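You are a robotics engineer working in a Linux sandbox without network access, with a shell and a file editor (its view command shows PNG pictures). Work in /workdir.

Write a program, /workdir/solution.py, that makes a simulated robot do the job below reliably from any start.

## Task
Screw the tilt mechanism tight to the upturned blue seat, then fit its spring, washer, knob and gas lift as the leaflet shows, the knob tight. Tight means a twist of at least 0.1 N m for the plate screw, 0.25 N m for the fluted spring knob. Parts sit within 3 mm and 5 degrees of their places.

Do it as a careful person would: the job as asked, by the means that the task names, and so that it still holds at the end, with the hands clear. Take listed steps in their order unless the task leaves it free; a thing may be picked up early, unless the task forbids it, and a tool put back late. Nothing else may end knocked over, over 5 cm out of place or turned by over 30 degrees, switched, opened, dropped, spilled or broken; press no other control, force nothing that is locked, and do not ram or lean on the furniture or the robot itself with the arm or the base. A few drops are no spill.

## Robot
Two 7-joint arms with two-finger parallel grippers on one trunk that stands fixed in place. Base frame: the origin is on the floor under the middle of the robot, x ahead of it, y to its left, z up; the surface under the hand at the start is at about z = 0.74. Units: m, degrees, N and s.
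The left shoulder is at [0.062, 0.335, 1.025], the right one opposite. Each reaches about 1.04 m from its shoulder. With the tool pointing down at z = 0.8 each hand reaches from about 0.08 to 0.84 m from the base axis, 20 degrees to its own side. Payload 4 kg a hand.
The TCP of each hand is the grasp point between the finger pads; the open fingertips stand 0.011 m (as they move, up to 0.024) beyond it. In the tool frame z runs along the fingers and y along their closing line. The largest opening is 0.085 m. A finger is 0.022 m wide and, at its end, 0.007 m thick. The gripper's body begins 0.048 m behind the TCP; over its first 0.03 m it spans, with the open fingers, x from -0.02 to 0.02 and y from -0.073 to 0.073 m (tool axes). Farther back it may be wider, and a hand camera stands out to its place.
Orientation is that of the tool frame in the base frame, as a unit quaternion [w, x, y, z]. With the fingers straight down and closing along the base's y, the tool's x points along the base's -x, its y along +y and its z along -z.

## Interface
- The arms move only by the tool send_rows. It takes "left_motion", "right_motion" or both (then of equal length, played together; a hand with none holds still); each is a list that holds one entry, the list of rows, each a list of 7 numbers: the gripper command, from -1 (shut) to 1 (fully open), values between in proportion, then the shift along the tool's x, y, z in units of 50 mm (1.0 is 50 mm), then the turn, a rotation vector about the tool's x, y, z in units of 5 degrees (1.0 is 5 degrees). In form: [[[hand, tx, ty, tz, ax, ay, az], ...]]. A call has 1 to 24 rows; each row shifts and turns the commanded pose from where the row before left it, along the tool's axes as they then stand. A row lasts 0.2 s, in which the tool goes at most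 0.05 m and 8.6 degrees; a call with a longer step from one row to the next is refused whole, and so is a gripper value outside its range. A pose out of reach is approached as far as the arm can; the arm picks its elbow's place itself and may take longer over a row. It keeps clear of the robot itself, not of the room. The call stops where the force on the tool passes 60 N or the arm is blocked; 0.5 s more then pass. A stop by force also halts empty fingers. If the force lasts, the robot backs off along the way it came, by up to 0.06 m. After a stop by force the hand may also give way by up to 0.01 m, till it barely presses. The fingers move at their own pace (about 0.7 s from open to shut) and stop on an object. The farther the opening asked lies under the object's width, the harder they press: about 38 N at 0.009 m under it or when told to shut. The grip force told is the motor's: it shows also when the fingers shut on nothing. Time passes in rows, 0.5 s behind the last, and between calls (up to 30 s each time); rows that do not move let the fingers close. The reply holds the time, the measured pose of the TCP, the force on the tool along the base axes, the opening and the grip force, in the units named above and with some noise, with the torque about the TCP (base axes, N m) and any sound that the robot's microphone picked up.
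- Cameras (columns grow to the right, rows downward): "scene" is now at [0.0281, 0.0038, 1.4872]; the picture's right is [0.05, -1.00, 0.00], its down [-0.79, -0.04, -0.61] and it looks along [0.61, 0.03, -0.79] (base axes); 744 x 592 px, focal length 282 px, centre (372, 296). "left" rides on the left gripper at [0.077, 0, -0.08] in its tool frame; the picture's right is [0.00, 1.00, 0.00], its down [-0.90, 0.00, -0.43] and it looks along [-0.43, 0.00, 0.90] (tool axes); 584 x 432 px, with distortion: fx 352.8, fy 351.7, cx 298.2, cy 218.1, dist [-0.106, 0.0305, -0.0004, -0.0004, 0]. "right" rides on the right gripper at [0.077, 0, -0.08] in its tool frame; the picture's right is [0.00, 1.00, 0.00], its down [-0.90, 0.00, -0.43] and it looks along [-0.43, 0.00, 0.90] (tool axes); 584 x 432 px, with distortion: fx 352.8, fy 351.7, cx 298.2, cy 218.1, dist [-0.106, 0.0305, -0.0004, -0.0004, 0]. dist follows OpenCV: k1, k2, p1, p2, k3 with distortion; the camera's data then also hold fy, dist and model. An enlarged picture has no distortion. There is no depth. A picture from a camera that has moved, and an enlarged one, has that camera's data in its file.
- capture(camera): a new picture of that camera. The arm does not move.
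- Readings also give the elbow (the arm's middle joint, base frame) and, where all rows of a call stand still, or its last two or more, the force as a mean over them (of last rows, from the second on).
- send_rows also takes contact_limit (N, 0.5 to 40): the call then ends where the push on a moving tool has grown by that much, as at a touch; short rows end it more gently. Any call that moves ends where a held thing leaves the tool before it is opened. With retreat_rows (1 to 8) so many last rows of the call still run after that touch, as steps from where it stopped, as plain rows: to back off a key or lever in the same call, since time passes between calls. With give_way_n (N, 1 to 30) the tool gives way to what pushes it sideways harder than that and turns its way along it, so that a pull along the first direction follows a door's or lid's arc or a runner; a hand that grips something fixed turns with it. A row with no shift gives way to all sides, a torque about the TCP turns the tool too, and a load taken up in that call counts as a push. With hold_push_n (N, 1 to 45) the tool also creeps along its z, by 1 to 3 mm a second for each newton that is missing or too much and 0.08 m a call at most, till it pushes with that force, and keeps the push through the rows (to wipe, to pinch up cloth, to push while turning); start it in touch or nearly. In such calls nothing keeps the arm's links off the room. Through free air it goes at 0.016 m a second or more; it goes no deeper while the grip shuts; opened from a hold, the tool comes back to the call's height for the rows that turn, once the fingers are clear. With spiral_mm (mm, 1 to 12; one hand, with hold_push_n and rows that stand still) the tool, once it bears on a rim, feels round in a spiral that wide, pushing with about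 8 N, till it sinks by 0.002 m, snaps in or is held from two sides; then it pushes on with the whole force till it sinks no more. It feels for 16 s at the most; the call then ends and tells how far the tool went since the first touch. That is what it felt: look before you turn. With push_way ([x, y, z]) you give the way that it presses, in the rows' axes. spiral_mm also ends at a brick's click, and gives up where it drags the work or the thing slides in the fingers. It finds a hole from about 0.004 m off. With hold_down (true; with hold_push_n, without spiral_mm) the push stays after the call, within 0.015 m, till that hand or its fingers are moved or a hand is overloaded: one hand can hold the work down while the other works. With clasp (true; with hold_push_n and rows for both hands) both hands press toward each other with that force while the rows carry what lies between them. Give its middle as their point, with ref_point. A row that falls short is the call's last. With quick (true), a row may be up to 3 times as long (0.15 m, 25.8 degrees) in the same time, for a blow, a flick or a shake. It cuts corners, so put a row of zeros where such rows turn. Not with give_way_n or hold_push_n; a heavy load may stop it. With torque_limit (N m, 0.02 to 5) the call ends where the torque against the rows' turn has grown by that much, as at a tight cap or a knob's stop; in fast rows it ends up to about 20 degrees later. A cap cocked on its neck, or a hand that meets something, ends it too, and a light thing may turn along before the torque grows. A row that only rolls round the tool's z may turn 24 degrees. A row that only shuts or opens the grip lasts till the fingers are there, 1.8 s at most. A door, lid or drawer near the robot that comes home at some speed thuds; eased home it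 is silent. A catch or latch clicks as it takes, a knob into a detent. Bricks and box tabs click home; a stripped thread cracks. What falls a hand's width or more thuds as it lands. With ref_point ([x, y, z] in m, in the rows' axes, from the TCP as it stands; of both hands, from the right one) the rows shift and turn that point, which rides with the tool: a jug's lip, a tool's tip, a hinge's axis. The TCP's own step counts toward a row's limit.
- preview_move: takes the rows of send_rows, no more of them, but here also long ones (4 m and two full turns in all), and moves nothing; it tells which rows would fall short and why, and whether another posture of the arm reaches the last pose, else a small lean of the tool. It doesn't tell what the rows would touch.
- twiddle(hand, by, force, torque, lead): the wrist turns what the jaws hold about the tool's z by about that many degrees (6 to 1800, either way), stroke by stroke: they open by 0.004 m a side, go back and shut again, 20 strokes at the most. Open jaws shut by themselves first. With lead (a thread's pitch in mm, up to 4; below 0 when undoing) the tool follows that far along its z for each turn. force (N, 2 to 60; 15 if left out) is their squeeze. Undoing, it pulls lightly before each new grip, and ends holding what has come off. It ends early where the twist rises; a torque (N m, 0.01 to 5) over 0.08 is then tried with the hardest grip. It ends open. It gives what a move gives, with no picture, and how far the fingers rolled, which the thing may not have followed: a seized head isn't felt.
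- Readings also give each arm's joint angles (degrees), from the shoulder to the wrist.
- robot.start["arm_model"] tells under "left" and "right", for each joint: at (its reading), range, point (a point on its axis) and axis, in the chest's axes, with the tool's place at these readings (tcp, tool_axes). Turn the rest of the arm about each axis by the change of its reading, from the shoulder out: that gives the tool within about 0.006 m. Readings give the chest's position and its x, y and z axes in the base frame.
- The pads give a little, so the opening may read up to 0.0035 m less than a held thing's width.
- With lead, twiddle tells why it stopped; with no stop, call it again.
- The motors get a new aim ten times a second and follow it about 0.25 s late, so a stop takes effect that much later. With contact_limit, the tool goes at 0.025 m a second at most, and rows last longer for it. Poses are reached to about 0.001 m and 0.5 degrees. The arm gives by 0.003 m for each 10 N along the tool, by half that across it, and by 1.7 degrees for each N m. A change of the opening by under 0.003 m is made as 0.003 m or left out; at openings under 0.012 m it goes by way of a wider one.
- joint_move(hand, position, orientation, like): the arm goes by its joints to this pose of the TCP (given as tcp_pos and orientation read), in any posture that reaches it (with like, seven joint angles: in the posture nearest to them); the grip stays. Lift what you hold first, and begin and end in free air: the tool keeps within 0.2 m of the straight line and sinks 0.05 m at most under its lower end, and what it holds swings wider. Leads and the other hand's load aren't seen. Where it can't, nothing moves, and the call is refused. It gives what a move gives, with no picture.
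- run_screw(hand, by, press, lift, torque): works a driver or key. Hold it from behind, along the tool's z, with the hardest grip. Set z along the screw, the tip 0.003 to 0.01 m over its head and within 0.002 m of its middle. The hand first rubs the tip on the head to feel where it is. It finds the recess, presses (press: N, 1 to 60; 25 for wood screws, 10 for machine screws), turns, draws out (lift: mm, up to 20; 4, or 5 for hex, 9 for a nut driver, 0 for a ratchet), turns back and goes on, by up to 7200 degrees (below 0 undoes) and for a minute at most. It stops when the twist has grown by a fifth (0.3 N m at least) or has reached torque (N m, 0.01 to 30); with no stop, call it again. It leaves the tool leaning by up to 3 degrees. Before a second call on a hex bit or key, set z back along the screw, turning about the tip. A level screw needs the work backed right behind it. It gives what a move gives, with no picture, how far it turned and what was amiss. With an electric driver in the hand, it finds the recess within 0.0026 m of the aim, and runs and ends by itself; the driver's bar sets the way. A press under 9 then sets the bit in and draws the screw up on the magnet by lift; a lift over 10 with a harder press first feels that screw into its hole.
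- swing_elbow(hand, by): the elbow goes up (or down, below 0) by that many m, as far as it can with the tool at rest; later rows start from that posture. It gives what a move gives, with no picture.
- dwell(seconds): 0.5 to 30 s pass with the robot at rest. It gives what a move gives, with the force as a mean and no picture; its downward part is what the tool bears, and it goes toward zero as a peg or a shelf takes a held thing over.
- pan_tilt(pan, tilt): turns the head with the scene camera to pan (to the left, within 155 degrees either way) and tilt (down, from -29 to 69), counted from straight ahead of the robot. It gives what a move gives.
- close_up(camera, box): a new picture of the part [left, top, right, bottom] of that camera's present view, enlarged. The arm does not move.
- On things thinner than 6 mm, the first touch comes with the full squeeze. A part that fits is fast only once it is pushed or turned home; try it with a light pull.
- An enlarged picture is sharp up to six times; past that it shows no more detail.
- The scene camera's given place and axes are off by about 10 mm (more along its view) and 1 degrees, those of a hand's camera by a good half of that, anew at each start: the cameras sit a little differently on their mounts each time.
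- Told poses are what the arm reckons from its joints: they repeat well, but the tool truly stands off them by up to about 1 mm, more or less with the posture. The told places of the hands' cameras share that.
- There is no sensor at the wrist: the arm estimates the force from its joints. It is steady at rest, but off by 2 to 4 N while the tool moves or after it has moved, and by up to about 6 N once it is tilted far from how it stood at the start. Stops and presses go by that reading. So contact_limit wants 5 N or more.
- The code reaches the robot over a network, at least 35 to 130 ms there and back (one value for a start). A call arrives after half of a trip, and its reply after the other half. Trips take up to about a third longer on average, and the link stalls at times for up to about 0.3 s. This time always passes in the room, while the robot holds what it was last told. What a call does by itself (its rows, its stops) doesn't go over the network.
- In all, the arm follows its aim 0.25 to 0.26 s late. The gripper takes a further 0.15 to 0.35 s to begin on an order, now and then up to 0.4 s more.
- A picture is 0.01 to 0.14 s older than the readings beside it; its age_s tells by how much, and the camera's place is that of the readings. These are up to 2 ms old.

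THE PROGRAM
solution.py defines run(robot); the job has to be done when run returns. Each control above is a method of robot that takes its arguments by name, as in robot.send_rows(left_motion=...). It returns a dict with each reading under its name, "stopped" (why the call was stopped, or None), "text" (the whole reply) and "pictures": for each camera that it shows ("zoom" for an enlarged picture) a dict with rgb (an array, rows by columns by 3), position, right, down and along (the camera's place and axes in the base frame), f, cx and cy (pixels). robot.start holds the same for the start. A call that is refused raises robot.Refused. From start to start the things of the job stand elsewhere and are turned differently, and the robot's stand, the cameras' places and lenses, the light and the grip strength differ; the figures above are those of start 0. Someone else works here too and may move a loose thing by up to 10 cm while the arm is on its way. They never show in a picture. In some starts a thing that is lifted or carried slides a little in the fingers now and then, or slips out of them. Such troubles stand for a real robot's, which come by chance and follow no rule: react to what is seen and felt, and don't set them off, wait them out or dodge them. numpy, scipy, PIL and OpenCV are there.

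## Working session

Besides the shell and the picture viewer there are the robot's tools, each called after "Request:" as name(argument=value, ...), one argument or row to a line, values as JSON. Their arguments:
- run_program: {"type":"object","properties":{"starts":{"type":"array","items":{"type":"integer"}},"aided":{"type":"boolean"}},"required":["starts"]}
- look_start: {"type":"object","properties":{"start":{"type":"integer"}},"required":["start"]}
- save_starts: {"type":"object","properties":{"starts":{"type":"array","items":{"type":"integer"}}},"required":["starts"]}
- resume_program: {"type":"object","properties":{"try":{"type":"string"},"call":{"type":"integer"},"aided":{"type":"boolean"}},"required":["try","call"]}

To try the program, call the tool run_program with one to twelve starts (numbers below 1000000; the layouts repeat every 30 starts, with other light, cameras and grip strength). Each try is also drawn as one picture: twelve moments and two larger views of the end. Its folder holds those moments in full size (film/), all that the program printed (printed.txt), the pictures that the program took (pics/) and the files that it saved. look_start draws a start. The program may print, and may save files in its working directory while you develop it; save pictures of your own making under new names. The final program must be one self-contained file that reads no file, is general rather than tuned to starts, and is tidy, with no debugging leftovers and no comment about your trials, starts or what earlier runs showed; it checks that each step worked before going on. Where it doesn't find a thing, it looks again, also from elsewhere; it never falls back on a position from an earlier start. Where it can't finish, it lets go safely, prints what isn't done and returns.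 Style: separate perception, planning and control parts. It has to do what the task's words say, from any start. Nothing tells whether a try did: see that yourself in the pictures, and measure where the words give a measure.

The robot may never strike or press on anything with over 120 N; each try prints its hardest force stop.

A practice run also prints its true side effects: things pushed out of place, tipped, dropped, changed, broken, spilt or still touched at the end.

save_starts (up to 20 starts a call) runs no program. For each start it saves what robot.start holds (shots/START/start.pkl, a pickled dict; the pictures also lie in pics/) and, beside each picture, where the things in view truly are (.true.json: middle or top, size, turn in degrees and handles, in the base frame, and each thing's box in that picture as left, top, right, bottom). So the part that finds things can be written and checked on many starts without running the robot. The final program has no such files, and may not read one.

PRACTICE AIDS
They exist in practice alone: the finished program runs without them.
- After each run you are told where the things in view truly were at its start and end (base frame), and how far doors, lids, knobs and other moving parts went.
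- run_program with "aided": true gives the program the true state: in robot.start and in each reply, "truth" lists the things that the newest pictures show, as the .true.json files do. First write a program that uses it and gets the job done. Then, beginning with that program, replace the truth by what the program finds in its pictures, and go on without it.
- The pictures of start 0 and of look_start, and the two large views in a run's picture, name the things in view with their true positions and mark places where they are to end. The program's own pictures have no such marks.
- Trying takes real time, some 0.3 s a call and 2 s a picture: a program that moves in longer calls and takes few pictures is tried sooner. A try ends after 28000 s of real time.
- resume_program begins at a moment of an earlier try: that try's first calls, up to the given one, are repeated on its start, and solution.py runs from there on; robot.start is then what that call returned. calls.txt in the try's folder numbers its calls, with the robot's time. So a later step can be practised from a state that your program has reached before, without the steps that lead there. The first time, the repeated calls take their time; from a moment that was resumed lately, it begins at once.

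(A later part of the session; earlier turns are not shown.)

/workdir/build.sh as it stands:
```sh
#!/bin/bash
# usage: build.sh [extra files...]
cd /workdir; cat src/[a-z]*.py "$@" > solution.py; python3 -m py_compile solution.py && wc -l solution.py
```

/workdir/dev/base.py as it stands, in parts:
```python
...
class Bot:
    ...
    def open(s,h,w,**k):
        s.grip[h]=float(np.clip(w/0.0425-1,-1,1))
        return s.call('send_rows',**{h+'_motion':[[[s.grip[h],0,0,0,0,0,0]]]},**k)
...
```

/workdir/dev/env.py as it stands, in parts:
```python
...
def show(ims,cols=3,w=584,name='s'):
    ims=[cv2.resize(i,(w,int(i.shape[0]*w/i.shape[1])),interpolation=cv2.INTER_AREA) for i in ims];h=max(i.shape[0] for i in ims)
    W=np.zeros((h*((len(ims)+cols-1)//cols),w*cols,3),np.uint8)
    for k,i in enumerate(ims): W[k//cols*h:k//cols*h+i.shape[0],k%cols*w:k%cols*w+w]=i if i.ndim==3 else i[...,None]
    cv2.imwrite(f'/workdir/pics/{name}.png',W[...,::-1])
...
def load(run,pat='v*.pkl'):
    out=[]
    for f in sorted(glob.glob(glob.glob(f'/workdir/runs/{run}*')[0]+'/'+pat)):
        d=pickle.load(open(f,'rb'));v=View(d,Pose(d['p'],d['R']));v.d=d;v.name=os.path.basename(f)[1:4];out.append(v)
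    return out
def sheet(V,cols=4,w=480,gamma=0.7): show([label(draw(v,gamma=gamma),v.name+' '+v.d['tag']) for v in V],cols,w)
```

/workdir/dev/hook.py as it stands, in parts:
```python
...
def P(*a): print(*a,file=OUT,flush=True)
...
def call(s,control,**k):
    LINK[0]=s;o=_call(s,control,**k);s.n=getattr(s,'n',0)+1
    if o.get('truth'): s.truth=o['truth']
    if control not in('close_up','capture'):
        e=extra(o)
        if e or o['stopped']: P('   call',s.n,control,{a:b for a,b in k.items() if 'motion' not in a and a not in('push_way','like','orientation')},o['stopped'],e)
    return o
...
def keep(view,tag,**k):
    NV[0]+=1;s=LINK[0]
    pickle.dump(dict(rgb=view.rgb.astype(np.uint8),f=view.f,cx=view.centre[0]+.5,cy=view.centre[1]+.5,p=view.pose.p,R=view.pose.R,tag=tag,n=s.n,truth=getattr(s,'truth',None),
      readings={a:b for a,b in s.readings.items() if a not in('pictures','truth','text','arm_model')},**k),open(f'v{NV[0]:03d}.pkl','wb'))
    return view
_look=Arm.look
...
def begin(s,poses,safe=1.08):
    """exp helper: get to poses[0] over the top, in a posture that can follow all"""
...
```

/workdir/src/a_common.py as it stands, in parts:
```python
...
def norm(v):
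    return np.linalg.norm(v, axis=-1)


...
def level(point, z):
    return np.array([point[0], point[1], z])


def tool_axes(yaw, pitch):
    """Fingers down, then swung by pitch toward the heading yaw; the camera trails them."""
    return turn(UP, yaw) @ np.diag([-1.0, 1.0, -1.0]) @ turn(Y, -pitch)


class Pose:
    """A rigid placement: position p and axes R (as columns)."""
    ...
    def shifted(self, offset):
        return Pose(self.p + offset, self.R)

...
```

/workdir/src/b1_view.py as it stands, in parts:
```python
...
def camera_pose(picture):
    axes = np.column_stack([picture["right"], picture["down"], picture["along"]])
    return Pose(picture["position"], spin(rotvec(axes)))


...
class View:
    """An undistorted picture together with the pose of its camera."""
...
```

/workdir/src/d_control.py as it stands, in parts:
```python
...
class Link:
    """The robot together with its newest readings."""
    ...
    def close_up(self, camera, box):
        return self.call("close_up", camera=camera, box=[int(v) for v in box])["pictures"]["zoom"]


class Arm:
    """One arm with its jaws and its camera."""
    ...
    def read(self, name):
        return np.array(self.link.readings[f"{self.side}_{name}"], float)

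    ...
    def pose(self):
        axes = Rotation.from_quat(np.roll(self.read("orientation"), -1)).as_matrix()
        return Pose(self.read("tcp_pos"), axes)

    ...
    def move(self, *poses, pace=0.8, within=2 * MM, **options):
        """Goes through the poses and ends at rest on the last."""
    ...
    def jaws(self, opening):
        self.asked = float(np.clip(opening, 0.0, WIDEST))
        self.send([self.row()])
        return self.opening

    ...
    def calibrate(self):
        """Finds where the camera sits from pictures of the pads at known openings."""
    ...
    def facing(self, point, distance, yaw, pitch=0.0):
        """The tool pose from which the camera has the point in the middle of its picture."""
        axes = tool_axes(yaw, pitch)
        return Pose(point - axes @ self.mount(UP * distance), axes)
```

View /workdir/pics/s.png

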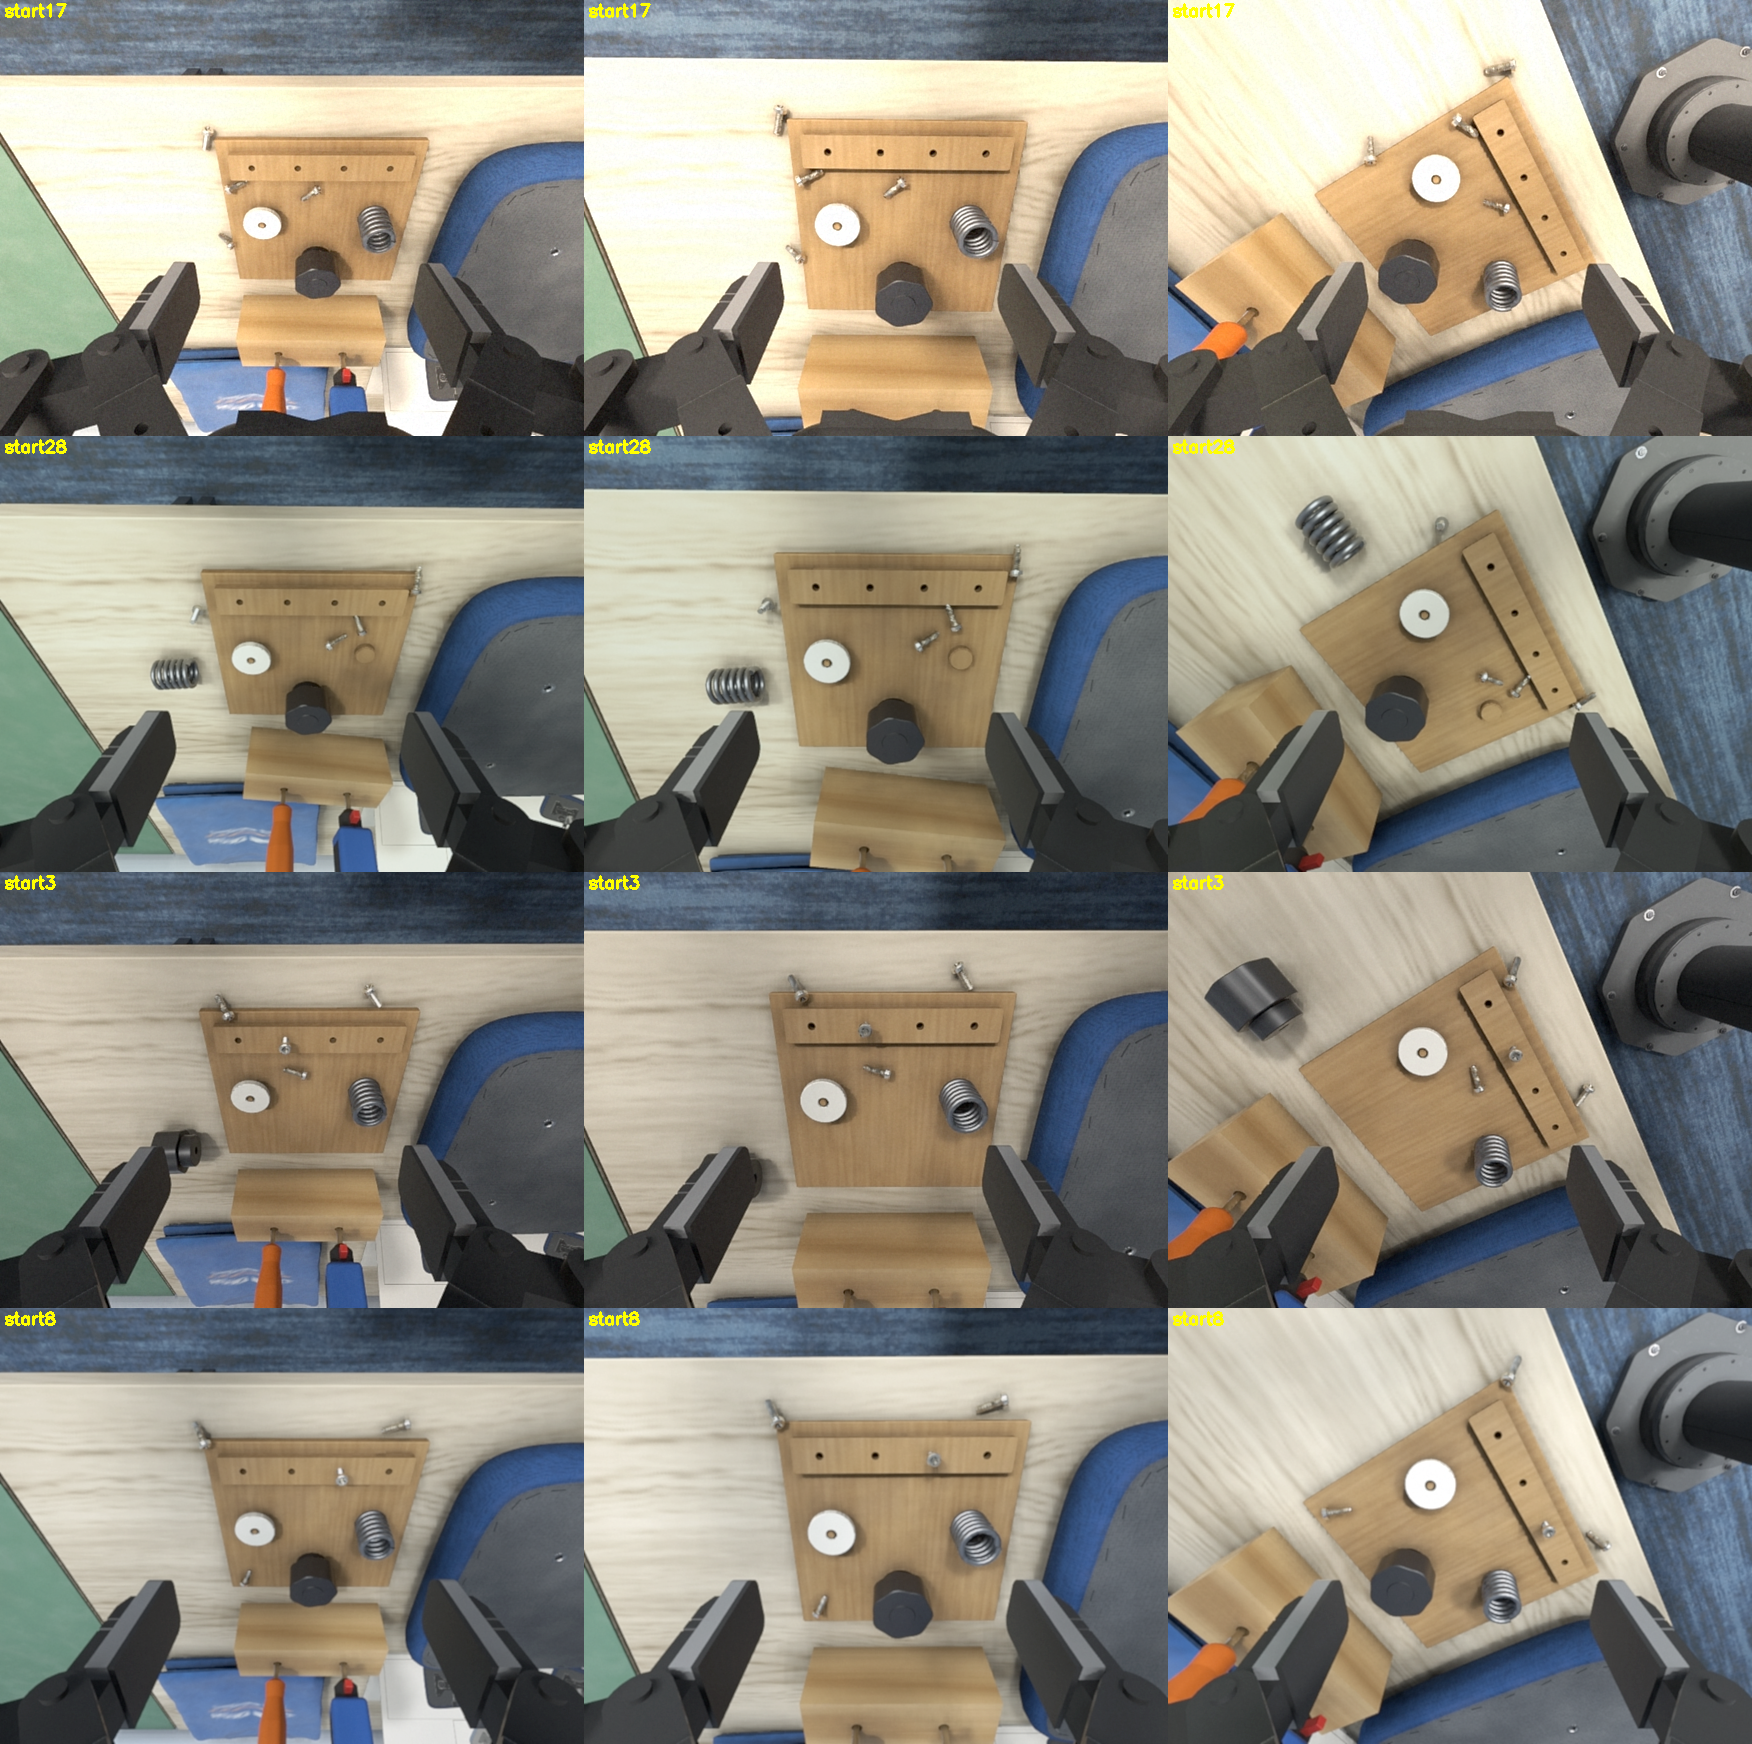

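```bash
cd /workdir && df -h . | tail -1; du -sh runs; ls runs/015_start22 runs/016_start22 | head -70 | tr '\n' ' '; echo; head -c 1500 runs/016_start22/calls.txt; echo; grep -h "jm\| J " runs/01[2-9]*/out.txt | cut -c1-200 | head -40; cat dev/base.py | head -40
```

```text
/dev/vda        252G  2.0G   80G   3% /
442M	runs
runs/015_start22: calls.txt film film.png out.txt pics printed.txt solution.py v001.pkl v002.pkl v003.pkl v004.pkl v005.pkl v006.pkl v007.pkl v008.pkl v009.pkl v010.pkl v011.pkl  runs/016_start22: calls.txt film film.png out.txt pics printed.txt solution.py v001.pkl v002.pkl v003.pkl v004.pkl v005.pkl v006.pkl v007.pkl v008.pkl v009.pkl v010.pkl v011.pkl v012.pkl v013.pkl v014.pkl v015.pkl v016.pkl v017.pkl v018.pkl v019.pkl v020.pkl v021.pkl v022.pkl v023.pkl v024.pkl v025.pkl v026.pkl v027.pkl 
1 0.1 s close_up
2 0.2 s close_up
3 1.4 s send_rows
4 1.4 s close_up
5 2.6 s send_rows
6 2.7 s close_up
7 5.5 s send_rows
8 5.6 s close_up
9 5.7 s close_up
10 7.6 s send_rows
11 7.7 s close_up
12 9.1 s send_rows
13 9.2 s close_up
14 11.9 s send_rows
15 12.9 s send_rows
16 14.5 s send_rows
17 15.5 s send_rows
18 16.6 s send_rows
19 27.3 s joint_move
20 28.9 s send_rows
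21 29.9 s send_rows
22 30.0 s close_up
23 30.1 s close_up
24 30.2 s close_up
25 30.3 s close_up
26 33.4 s send_rows
27 34.4 s send_rows
28 34.5 s close_up
29 34.5 s close_up
30 34.6 s close_up
31 34.7 s close_up
32 36.1 s send_rows
33 37.3 s send_rows
34 38.9 s send_rows
35 39.8 s send_rows
36 40.8 s send_rows
37 40.9 s close_up
38 42.8 s send_rows
39 42.9 s close_up
40 44.3 s send_rows
41 44.3 s close_up
42 45.7 s send_rows
43 48.9 s send_rows
44 50.7 s send_rows
45 50.8 s close_up
46 52.0 s send_rows
47 53.0 s send_rows
48 53.9 s send_rows
49 54.0 s close_up
50 55.6 s send_rows
51 55.7 s close_up
52 56.9 s send_rows
53 58.3 s send_rows
54 59.4 s send_rows
55 60.6 s send_rows
56 60.6 s close_up
57 60.7 s close_up
58 62.3 s send_rows
59 62.4 s close_up
60 62.5 s close_up
61 66.3 s send_rows
62 67.4 s send_rows
63 77.0 s joint_move
64 79.1 s send_rows
65 80.1 s send_rows
66 80.2 s close_up
67 81.4 s send_rows
68 81.5 s close_up
69 83.8 s send_rows
70 83.8 s close_up
71 85.0 s send_rows
72 85.3 s close_up
73 87.2 s send_rows
74 88.4 s send_rows
75 89.8 s send_rows
76 90.7 s send_rows
77 91.7 s send_rows
78 91.8 s 
jm [-83.4198] 3.3744772965222993 [  27.   57.   50.   11.  126. -113.   69.]
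at left n 45 t 43.6 [0.5682 0.3542 0.7771] F [-0.1 -1.8  2.8] T [0.29 0.04 0.13] op 0.0747 0.0 J [ 20  55  50  93 125 -62 140]
grip left n 47 t 45.6 [0.5681 0.3544 0.7769] F [-0.2 -0.9  1.6] T [ 0.19 -0.43  0.08] op 0.0579 39.0 J [ 20  55  50  93 125 -62 140]
lift left n 49 t 47.1 [0.5686 0.3536 0.7969] F [ 0.1 -0.1 -6.8] T [-0.02  0.16 -0.08] op 0.0579 38.4 J [ 21  53  50  92 127 -64 138]
over left n 52 t 52.5 [0.6485 0.0196 0.8526] F [-2.1 -0.9 -4. ] T [ 0.12 -0.06  0.25] op 0.0588 39.1 J [ 44  62  53  55 127 -79  89]
jm [-88.2291] 13.00685961245966 [  25.   50.   30.   26.  145. -104.   74.]
at left n 36 t 40.8 [0.5681 0.3545 0.777 ] F [ 1.  -0.8  1.8] T [0.11 0.23 0.15] op 0.0753 0.1 J [  6  48  26  92 140 -53 131]
grip left n 38 t 42.8 [0.5683 0.3547 0.777 ] F [ 2.3 -0.3  2.6] T [ 0.04  1.02 -0.02] op 0.0579 38.6 J [  6  48  26  92 140 -52 131]
lift left n 40 t 44.3 [0.5682 0.3542 0.7963] F [ 0.2 -0.1 -6.5] T [-0.21  0.1  -0.06] op 0.0579 39.0 J [  6  47  27  92 141 -55 129]
over left n 44 t 50.7 [0.6483 0.0205 0.8445] F [-0.1  0.5 -6.2] T [-0.22  0.11  0.08] op 0.0579 38.7 J [ 34  57  28  58 143 -69  85]
hover left n 48 t 53.9 [0.6485 0.0201 0.8278] F [-3.2 -0.6  0.9] T [ 0.07 -0.27  0.19] op 0.0579 38.6 J [ 34  58  28  58 142 -67  86]
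down left n 50 t 55.6 [0.6477 0.0206 0.8274] F [-2.2 -0.2 -1.8] T [ 0.05 -0.13  0.24] op 0.0579 38.6 J [ 34  58  28  58 142 -68  86]
jm [6.8298] 7.532626649907589 [  -3.   33.  -72.   87. -120.  -74.  104.]
at right n 16 t 91.7 [ 0.4985 -0.2254  0.7938] F [-0.1  0.4 -0.8] T [ 0.06 -0.18  0.02] op 0.0216 0.1 J [-15  48 -50 133 -64 -47  54]
grip right n 18 t 93.2 [ 0.4983 -0.2251  0.7937] F [ 0.3  0.  -0.7] T [ 0.13 -0.06  0.08] op 0.0105 38.6 J [-15  48 -50 133 -64 -47  54]
hover right n 26 t 101.6 [ 0.5718 -0.0548  0.8452] F [-0.7  0.2  0.6] T [ 0.07 -0.02  0.15] op 0.0105 38.8 J [  7  49 -50 103 -94 -52  77]
in right n 28 t 106.7 [ 0.5712 -0.0552  0.8279] F [-1.3 -0.7  0.2] T [ 0.2  -0.22  0.12] op 0.0105 38.8 J [  8  51 -48 104 -92 -51  74]
jm [-90.] 27.417283581332082 [ -27.   26.  -59.  109. -100.  -37.  -81.]
grip right n 14 t 136.0 [ 0.7527 -0.2479  0.8821] F [-0.3  0.5 -0.3] T [ 0.21 -0.15  0.05] op 0.0453 37.5 J [-14  49 -40  97 -73 -31 -98]
up right n 16 t 138.1 [ 0.7524 -0.2484  0.9624] F [-0.1  0.5 -4.2] T [ 0.05 -0.19 -0.04] op 0.0447 36.8 J [-17  42 -44  93 -94 -32 -77]
hover right n 27 t 149.7 [ 0.5723 -0.057   0.9467] F [-0.8  0.2 -3.5] T [ 0.31 -0.11 -0.05] op 0.0447 36.2 J [  -3   34  -51  116  -74  -35 -104]
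touch right n 30 t 152.6 [ 0.5716 -0.0566  0.943 ] F [-0.3  0.8 -3. ] T [ 0.09  0.01 -0.07] op 0.0444 34.9 J [  -3   34  -51  117  -74  -35 -105]
press right n 33 t 155.8 [ 0.5715 -0.0562  0.9393] F [-2.3 -0.5  4.7] T [ 0.23  0.   -0.02] op 0.0429 36.8 J [  -3   35  -51  117  -71  -35 -107]
press right n 36 t 158.6 [ 0.5714 -0.056   0.9374] F [-2.5 -0.4  5.7] T [ 0.22  0.02 -0.02] op 0.0423 36.1 J [  -3   35  -51  117  -71  -36 -108]
press right n 39 t 161.3 [ 0.5719 -0.0567  0.9356] F [-1.9 -1.1  5.4] T [ 0.44 -0.14  0.19] op 0.042 35.2 J [  -4   35  -51  118  -69  -35 -108]
press right n 42 t 164.1 [ 0.5716 -0.0559  0.9358] F [-2.9  0.2  6. ] T [0.34 0.02 0.13] op 0.042 35.2 J [  -3   35  -51  117  -70  -36 -108]
press right n 45 t 166.9 [ 0.5719 -0.0559  0.9358] F [-2.7  0.9  6.1] T [ 0.35 -0.01  0.05] op 0.042 34.6 J [  -3   35  -51  117  -70  -36 -108]
press right n 48 t 169.6 [ 0.5715 -0.0559  0.9358] F [-2.1  0.9  7.5] T [ 0.27 -0.15  0.01] op 0.042 34.8 J [  -3   35  -51  118  -70  -36 -108]
press right n 51 t 172.4 [ 0.572  -0.0557  0.9358] F [-1.8  0.   6.2] T [0.27 0.02 0.09] op 0.042 34.6 J [  -3   35  -51  117  -70  -36 -108]
back right n 11 t 178.5 [ 0.7519 -0.2483  0.883 ] F [-1.3  0.2 -2. ] T [ 0.2  -0.15  0.08] op 0.0423 36.1 J [-14  48 -38  98 -72 -30 -99]
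jm [3.6343] 3.9242442545604383 [  27.   62.  -12.   12. -169. -106.    0.]
tilt spring right n 30 t 202.6 [ 0.5674 -0.2312  0.7915] F [0.1 0.8 0.3] T [-0.04 -0.16  0.1 ] op 0.0348 38.9 J [ -11   52  -39   90 -142  -53  -10]
down right n 38 t 215.2 [ 0.648  -0.0197  0.8657] F [-0.6  0.7  1.6] T [-0.01 -0.11  0.18] op 0.0348 39.1 J [  16   63  -39   45 -145  -80  -12]
spring washer right n 51 t 228.6 [ 0.568  -0.3512  0.779 ] F [-1.3  0.3  2.9] T [ 0.05 -0.12  0.12] op 0.0384 38.4 J [ -25   52  -39   92 -139  -50    0]
down right n 60 t 240.8 [ 0.6478 -0.0194  0.8847] F [0.3 0.7 0.2] T [ 0.   -0.05  0.17] op 0.0384 37.9 J [  16   62  -40   42 -145  -84  -12]
fluted spring knob right n 71 t 251.9 [ 0.633  -0.2907  0.7899] F [-0.3  1.3  0.9] T [-0.16 -0.21  0.28] op 0.054 38.6 J [ -16   58  -40   76 -141  -60    0]
down right n 78 t 260.8 [ 0.648  -0.0198  0.9204] F [-0.6  1.5 -0.1] T [-0.07 -0.19  0.12] op 0.054 38.7 J [  17   61  -42   37 -144  -89  -11]
tw right n 80 t 320.8 [ 0.6472 -0.0205  0.919 ] F [-0.9  1.4  0.8] T [-0.13 -0.14  0.08] op 0.0672 0.1 J [  14   65  -58   38 -131  -92  -15]
tw right n 82 t 384.3 [ 0.6477 -0.0202  0.9175] F [-0.2  0.9  0.7] T [ 0.05 -0.18  0.05] op 0.0672 0.1 J [  13   66  -61   38 -128  -93  -16]
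tw right n 84 t 448.7 [ 0.6474 -0.0202  0.916 ] F [-0.6  1.8 -0.3] T [-0.17 -0.22  0.08] op 0.0681 0.0 J [  13   66  -62   38 -127  -93  -16]
import numpy as np, cv2, time, pickle
from scipy.spatial.transform import Rotation as Rot

def quat2R(q): return Rot.from_quat([q[1],q[2],q[3],q[0]]).as_matrix()
def R2quat(R):
    q=Rot.from_matrix(R).as_quat(); return [float(q[3]),float(q[0]),float(q[1]),float(q[2])]
def Rz(d): return Rot.from_euler('z',d,degrees=True).as_matrix()
def Ry(d): return Rot.from_euler('y',d,degrees=True).as_matrix()
def Rx(d): return Rot.from_euler('x',d,degrees=True).as_matrix()
DOWN=np.diag([-1.,1,-1])
def down(yaw=0,pitch=0): return Rz(yaw)@DOWN@Ry(pitch)
class Bot:
    def __init__(s,robot):
        s.r=robot; s.last=robot.start; s.grip={h:float(np.clip(robot.start[h+'_opening']/0.0425-1,-1,1)) for h in('left','right')}; s.n=0
    def pose(s,h): return np.array(s.last[h+'_tcp_pos']),quat2R(s.last[h+'_orientation'])
    def call(s,name,**k):
        o=getattr(s.r,name)(**k)
        if 'left_tcp_pos' in o: s.last=o
        return o
    def rows(s,h,p,R,step=0.045,ang=8.0,n=None):
        p0,R0=s.pose(h); p=np.array(p,float); R=R0 if R is None else R
        rv=Rot.from_matrix(R0.T@R).as_rotvec()
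        n=n or max(1,int(np.ceil(max(np.linalg.norm(p-p0)/step,np.degrees(np.linalg.norm(rv))/ang))))
        out=[]
        for i in range(n):
            Ri=R0@Rot.from_rotvec(rv*i/n).as_matrix()
            out.append([s.grip[h],*(Ri.T@(p-p0)/n/0.05),*(np.degrees(rv)/n/5)])
        return [[float(x) for x in r] for r in out]
    def move(s,h,p,R=None,step=0.045,ang=8.0,**k):
        rows=s.rows(h,p,R,step,ang)
        for i in range(0,len(rows),24):
            o=s.call('send_rows',**{h+'_motion':[rows[i:i+24]]},**k)
            if o['stopped']: print('STOP',o['stopped']); break
        return o
    def open(s,h,w,**k):
        s.grip[h]=float(np.clip(w/0.0425-1,-1,1))
        return s.call('send_rows',**{h+'_motion':[[[s.grip[h],0,0,0,0,0,0]]]},**k)
    def show(s,h,tag=''):
        o=s.last; p,R=s.pose(h)
        print(tag,h,'t',o['time_s'],'p',np.round(p,4),'z',np.round(R[:,2],3),'y',np.round(R[:,1],3),'F',o[h+'_contact_force'],'T',o[h+'_wrist_torque'],'op',o[h+'_opening'],'gf',o[h+'_gripper_force'],'J',o[h+'_joint angles'],'stop',o.get('stopped'))
```

```bash
cd /workdir && cat > /tmp/t.py <<'E'
exec(open('/workdir/dev/env.py').read())
V=load('015')+load('016')
print([(v.name,v.d['tag']) for v in V])
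V=load('016')
sheet(V[:12],4,480)
E
python3 /tmp/t.py; grep -l preview runs/*/calls.txt; grep -h -i -A2 "preview\|would" runs/00[4-9]*/printed.txt runs/00*/out.txt 2>/dev/null | head -10 | cut -c1-400
```

```text
[('001', 'right find'), ('002', 'right find'), ('003', 'right find'), ('004', 'right find'), ('005', 'right run'), ('006', 'right run'), ('007', 'right run'), ('008', 'right run'), ('009', 'right run'), ('010', 'right run'), ('011', 'right run'), ('001', 'right run'), ('002', 'right run'), ('003', 'right run'), ('004', 'right run'), ('005', 'right run'), ('006', 'right run'), ('007', 'right run'), ('008', 'left run'), ('009', 'left run'), ('010', 'right run'), ('011', 'left run'), ('012', 'right run'), ('013', 'left run'), ('014', 'right run'), ('015', 'left run'), ('016', 'right run'), ('017', 'left run'), ('018', 'right run'), ('019', 'left run'), ('020', 'right run'), ('021', 'left run'), ('022', 'right run'), ('023', 'left run'), ('024', 'right run'), ('025', 'left run'), ('026', 'right run'), ('027', 'left run')]
runs/007_start0/calls.txt
{'stopped': None, 'text': 'right hand would fall short: row 2, 3 (row 2: joint 6, 7 at its end (1 is at the shoulder); short by 0.002 m and 36.0 degrees; another posture of the arm reaches the last pose)', 'right hand would fall short': 'row 2, 3 (row 2: joint 6, 7 at its end (1 is at the shoulder); short by 0.002 m and 36.0 degrees; another posture of the arm reaches the last pose)'}
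{'stopped': None, 'text': 'every row is in reach', 'every row is in reach': ''}
{'stopped': None, 'text': 'right hand would fall short: row 1 (row 1: joint 4 at its end (1 is at the shoulder); short by 0.151 m and 0.0 degrees; no clear posture reaches the last pose from here)', 'right hand would fall short': 'row 1 (row 1: joint 4 at its end (1 is at the shoulder); short by 0.151 m and 0.0 degrees; no clear posture reaches the last pose from here)'}
open 0.085000 16.4 [0.5501, -0.5203, 0.8397] [0.0, 0.0, 1.0, 0.001] [0.8, -0.2, -0.4] 0.0851 [6.1, 48.7, 49.3, 87.8, -40.1, 62.4, -127.3]
open 0.050000 18.8 [0.55, -0.5203, 0.8397] [0.0, 0.0, 1.0, 0.001] [0.9, -0.4, -0.4] 0.0504 [6.1, 48.7, 49.3, 87.8, -40.1, 62.4, -127.3]
```

View /workdir/pics/s.png

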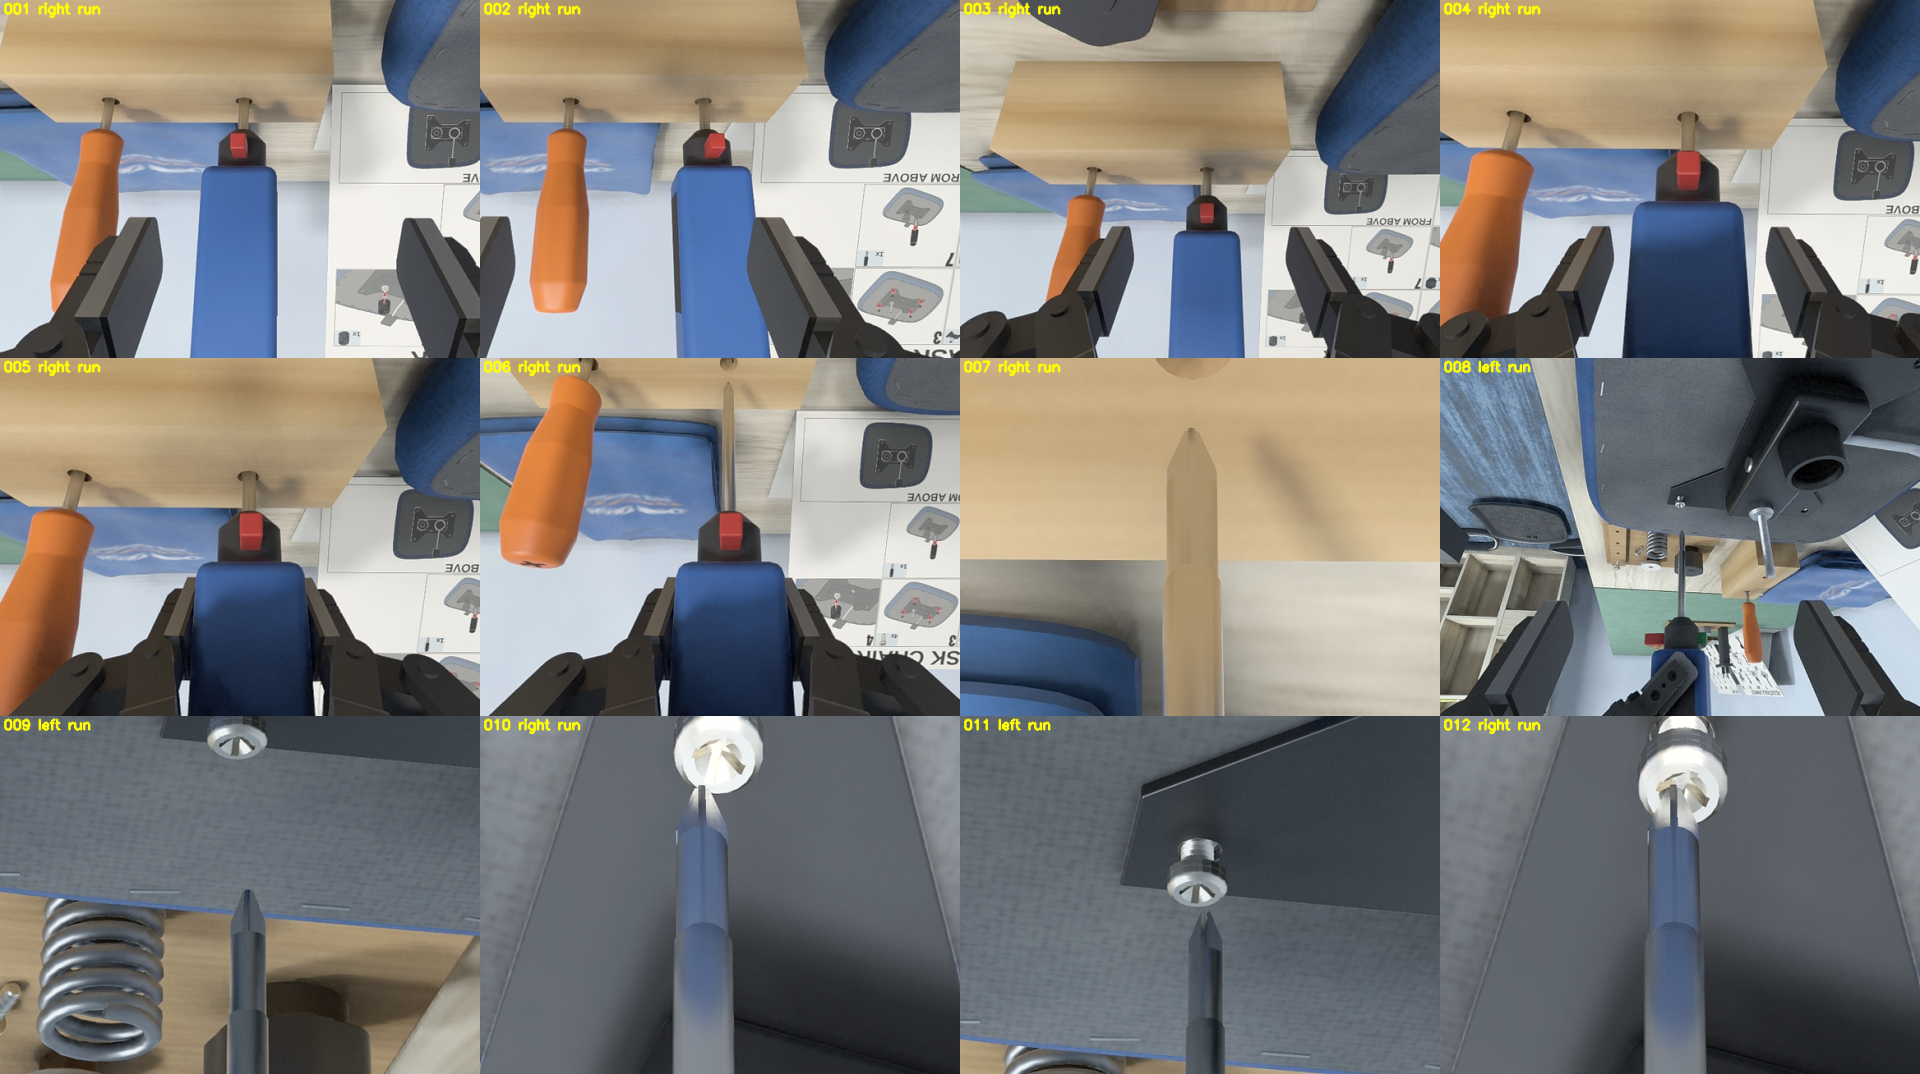

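```bash
cd /workdir && python3 - <<'E'
s=open('dev/hook.py').read()
s=s.replace("rgb=view.rgb.astype(np.uint8)","png=cv2.imencode('.png',view.rgb.astype(np.uint8))[1]")
open('dev/hook.py','w').write(s)
s=open('dev/env.py').read()
s=s.replace("d=pickle.load(open(f,'rb'));v=View","d=pickle.load(open(f,'rb'))\n        if 'png' in d: d['rgb']=cv2.imdecode(d['png'],1)\n        v=View")
open('dev/env.py','w').write(s)
E
cat > dev/e9.py <<'E'
def run(robot):
    link=Link(robot);LINK[0]=link;link.n=0
    L,R=[Arm(link,s,robot.start['arm_model'][s]) for s in('left','right')]
    for A,s in((L,1),(R,-1)):
        P(A.calibrate());A.jaws(0.085)
    for A,s in sorted(((L,1),(R,-1)),key=lambda a:-a[1]*a[0].pose.p[1]):
        A.begin([Pose([0.40,0.47*s,1.14],tool_axes(180,-10))]);A.show('park')
    for box in([0,0,744,592],[186,120,558,416],[200,170,386,318+40],[300,190,470,340],[400,170,586,318+40]):
        z=link.close_up('scene',box);keep(View(z,camera_pose(z)),'scene')
    T={}
    def note():
        for t in link.truth:
            if not any(norm(np.array(t['centre'])-u['centre'])<0.005 for u in T.setdefault(t['name'],[])): T[t['name']].append(t)
    link.call('capture',camera='scene');note()
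    seat=level(T['blue task seat'][0]['centre'],0.795);kb=level(seat+[-0.07,-0.325,0],0.75)
    def see(A,tag,pose,point=None,half=0.05):
        try: A.move(pose)
        except Failure as e: P('fail',tag,e,pose.p);A.show()
        v=keep(_look(A,point,half),tag,point=point,mount=(A.mount.p,A.mount.R));note();A.show(tag)
    for o in([-0.07,0.07,0],[-0.07,-0.09,0],[0.03,-0.02,0]):
        see(R,'survey',R.facing(kb+o,0.33,180,-25))
    link.call('capture',camera='right');note()
    for name,d,half in(('plate screw',0.17,0.03),('tilt spring',0.2,0.05),('spring washer',0.18,0.04),('fluted spring knob',0.2,0.055)):
        for t in list(T.get(name,[])):
            c=np.array(t['centre']);a=R.facing(c,d,180,-30)
            R.move(Pose(level(R.pose.p,0.89),a.R),Pose(level(a.p,0.89),a.R))
            for s in(1,-1): see(R,name,a.shifted(0.025*s*Y),c,half)
    c=level(T['electric cross screwdriver'][0]['centre'],0.87)
    R.move(Pose(level(kb,0.95),R.pose.R));a=Pose(c+[-0.13,0,0.05],tool_axes(0,45))
    R.begin([a],1.02)
    for s in(1,-1): see(R,'driver',a.shifted(0.04*s*Y),c,0.12)
    R.move(Pose([0.40,-0.47,1.1],R.pose.R))
    mech=level(np.array(T['small tilt mechanism'][0]['centre'])-[0.04,0,0],0.749)
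    for c,tag in((mech,'mech'),(seat,'seat')):
        for o in([-0.05,0.05,0],[-0.05,-0.05,0]): see(L,tag,L.facing(c+o,0.36 if tag=='mech' else 0.33,180,-25))
    c=level(T['short gas lift'][0]['centre'],0.87);a=Pose(c+[-0.13,0,0.08],tool_axes(-10,45))
    L.begin([a],1.08)
    for s in(1,-1): see(L,'lift',a.shifted(0.03*s*Y),c,0.13)
    link.call('capture',camera='left');note()
    pickle.dump(T,open('truth.pkl','wb'));P([t['now'] for k in T if 'way' in k for t in T[k]])
E
./build.sh dev/hook.py dev/e9.py
```

```text
730 solution.py
```

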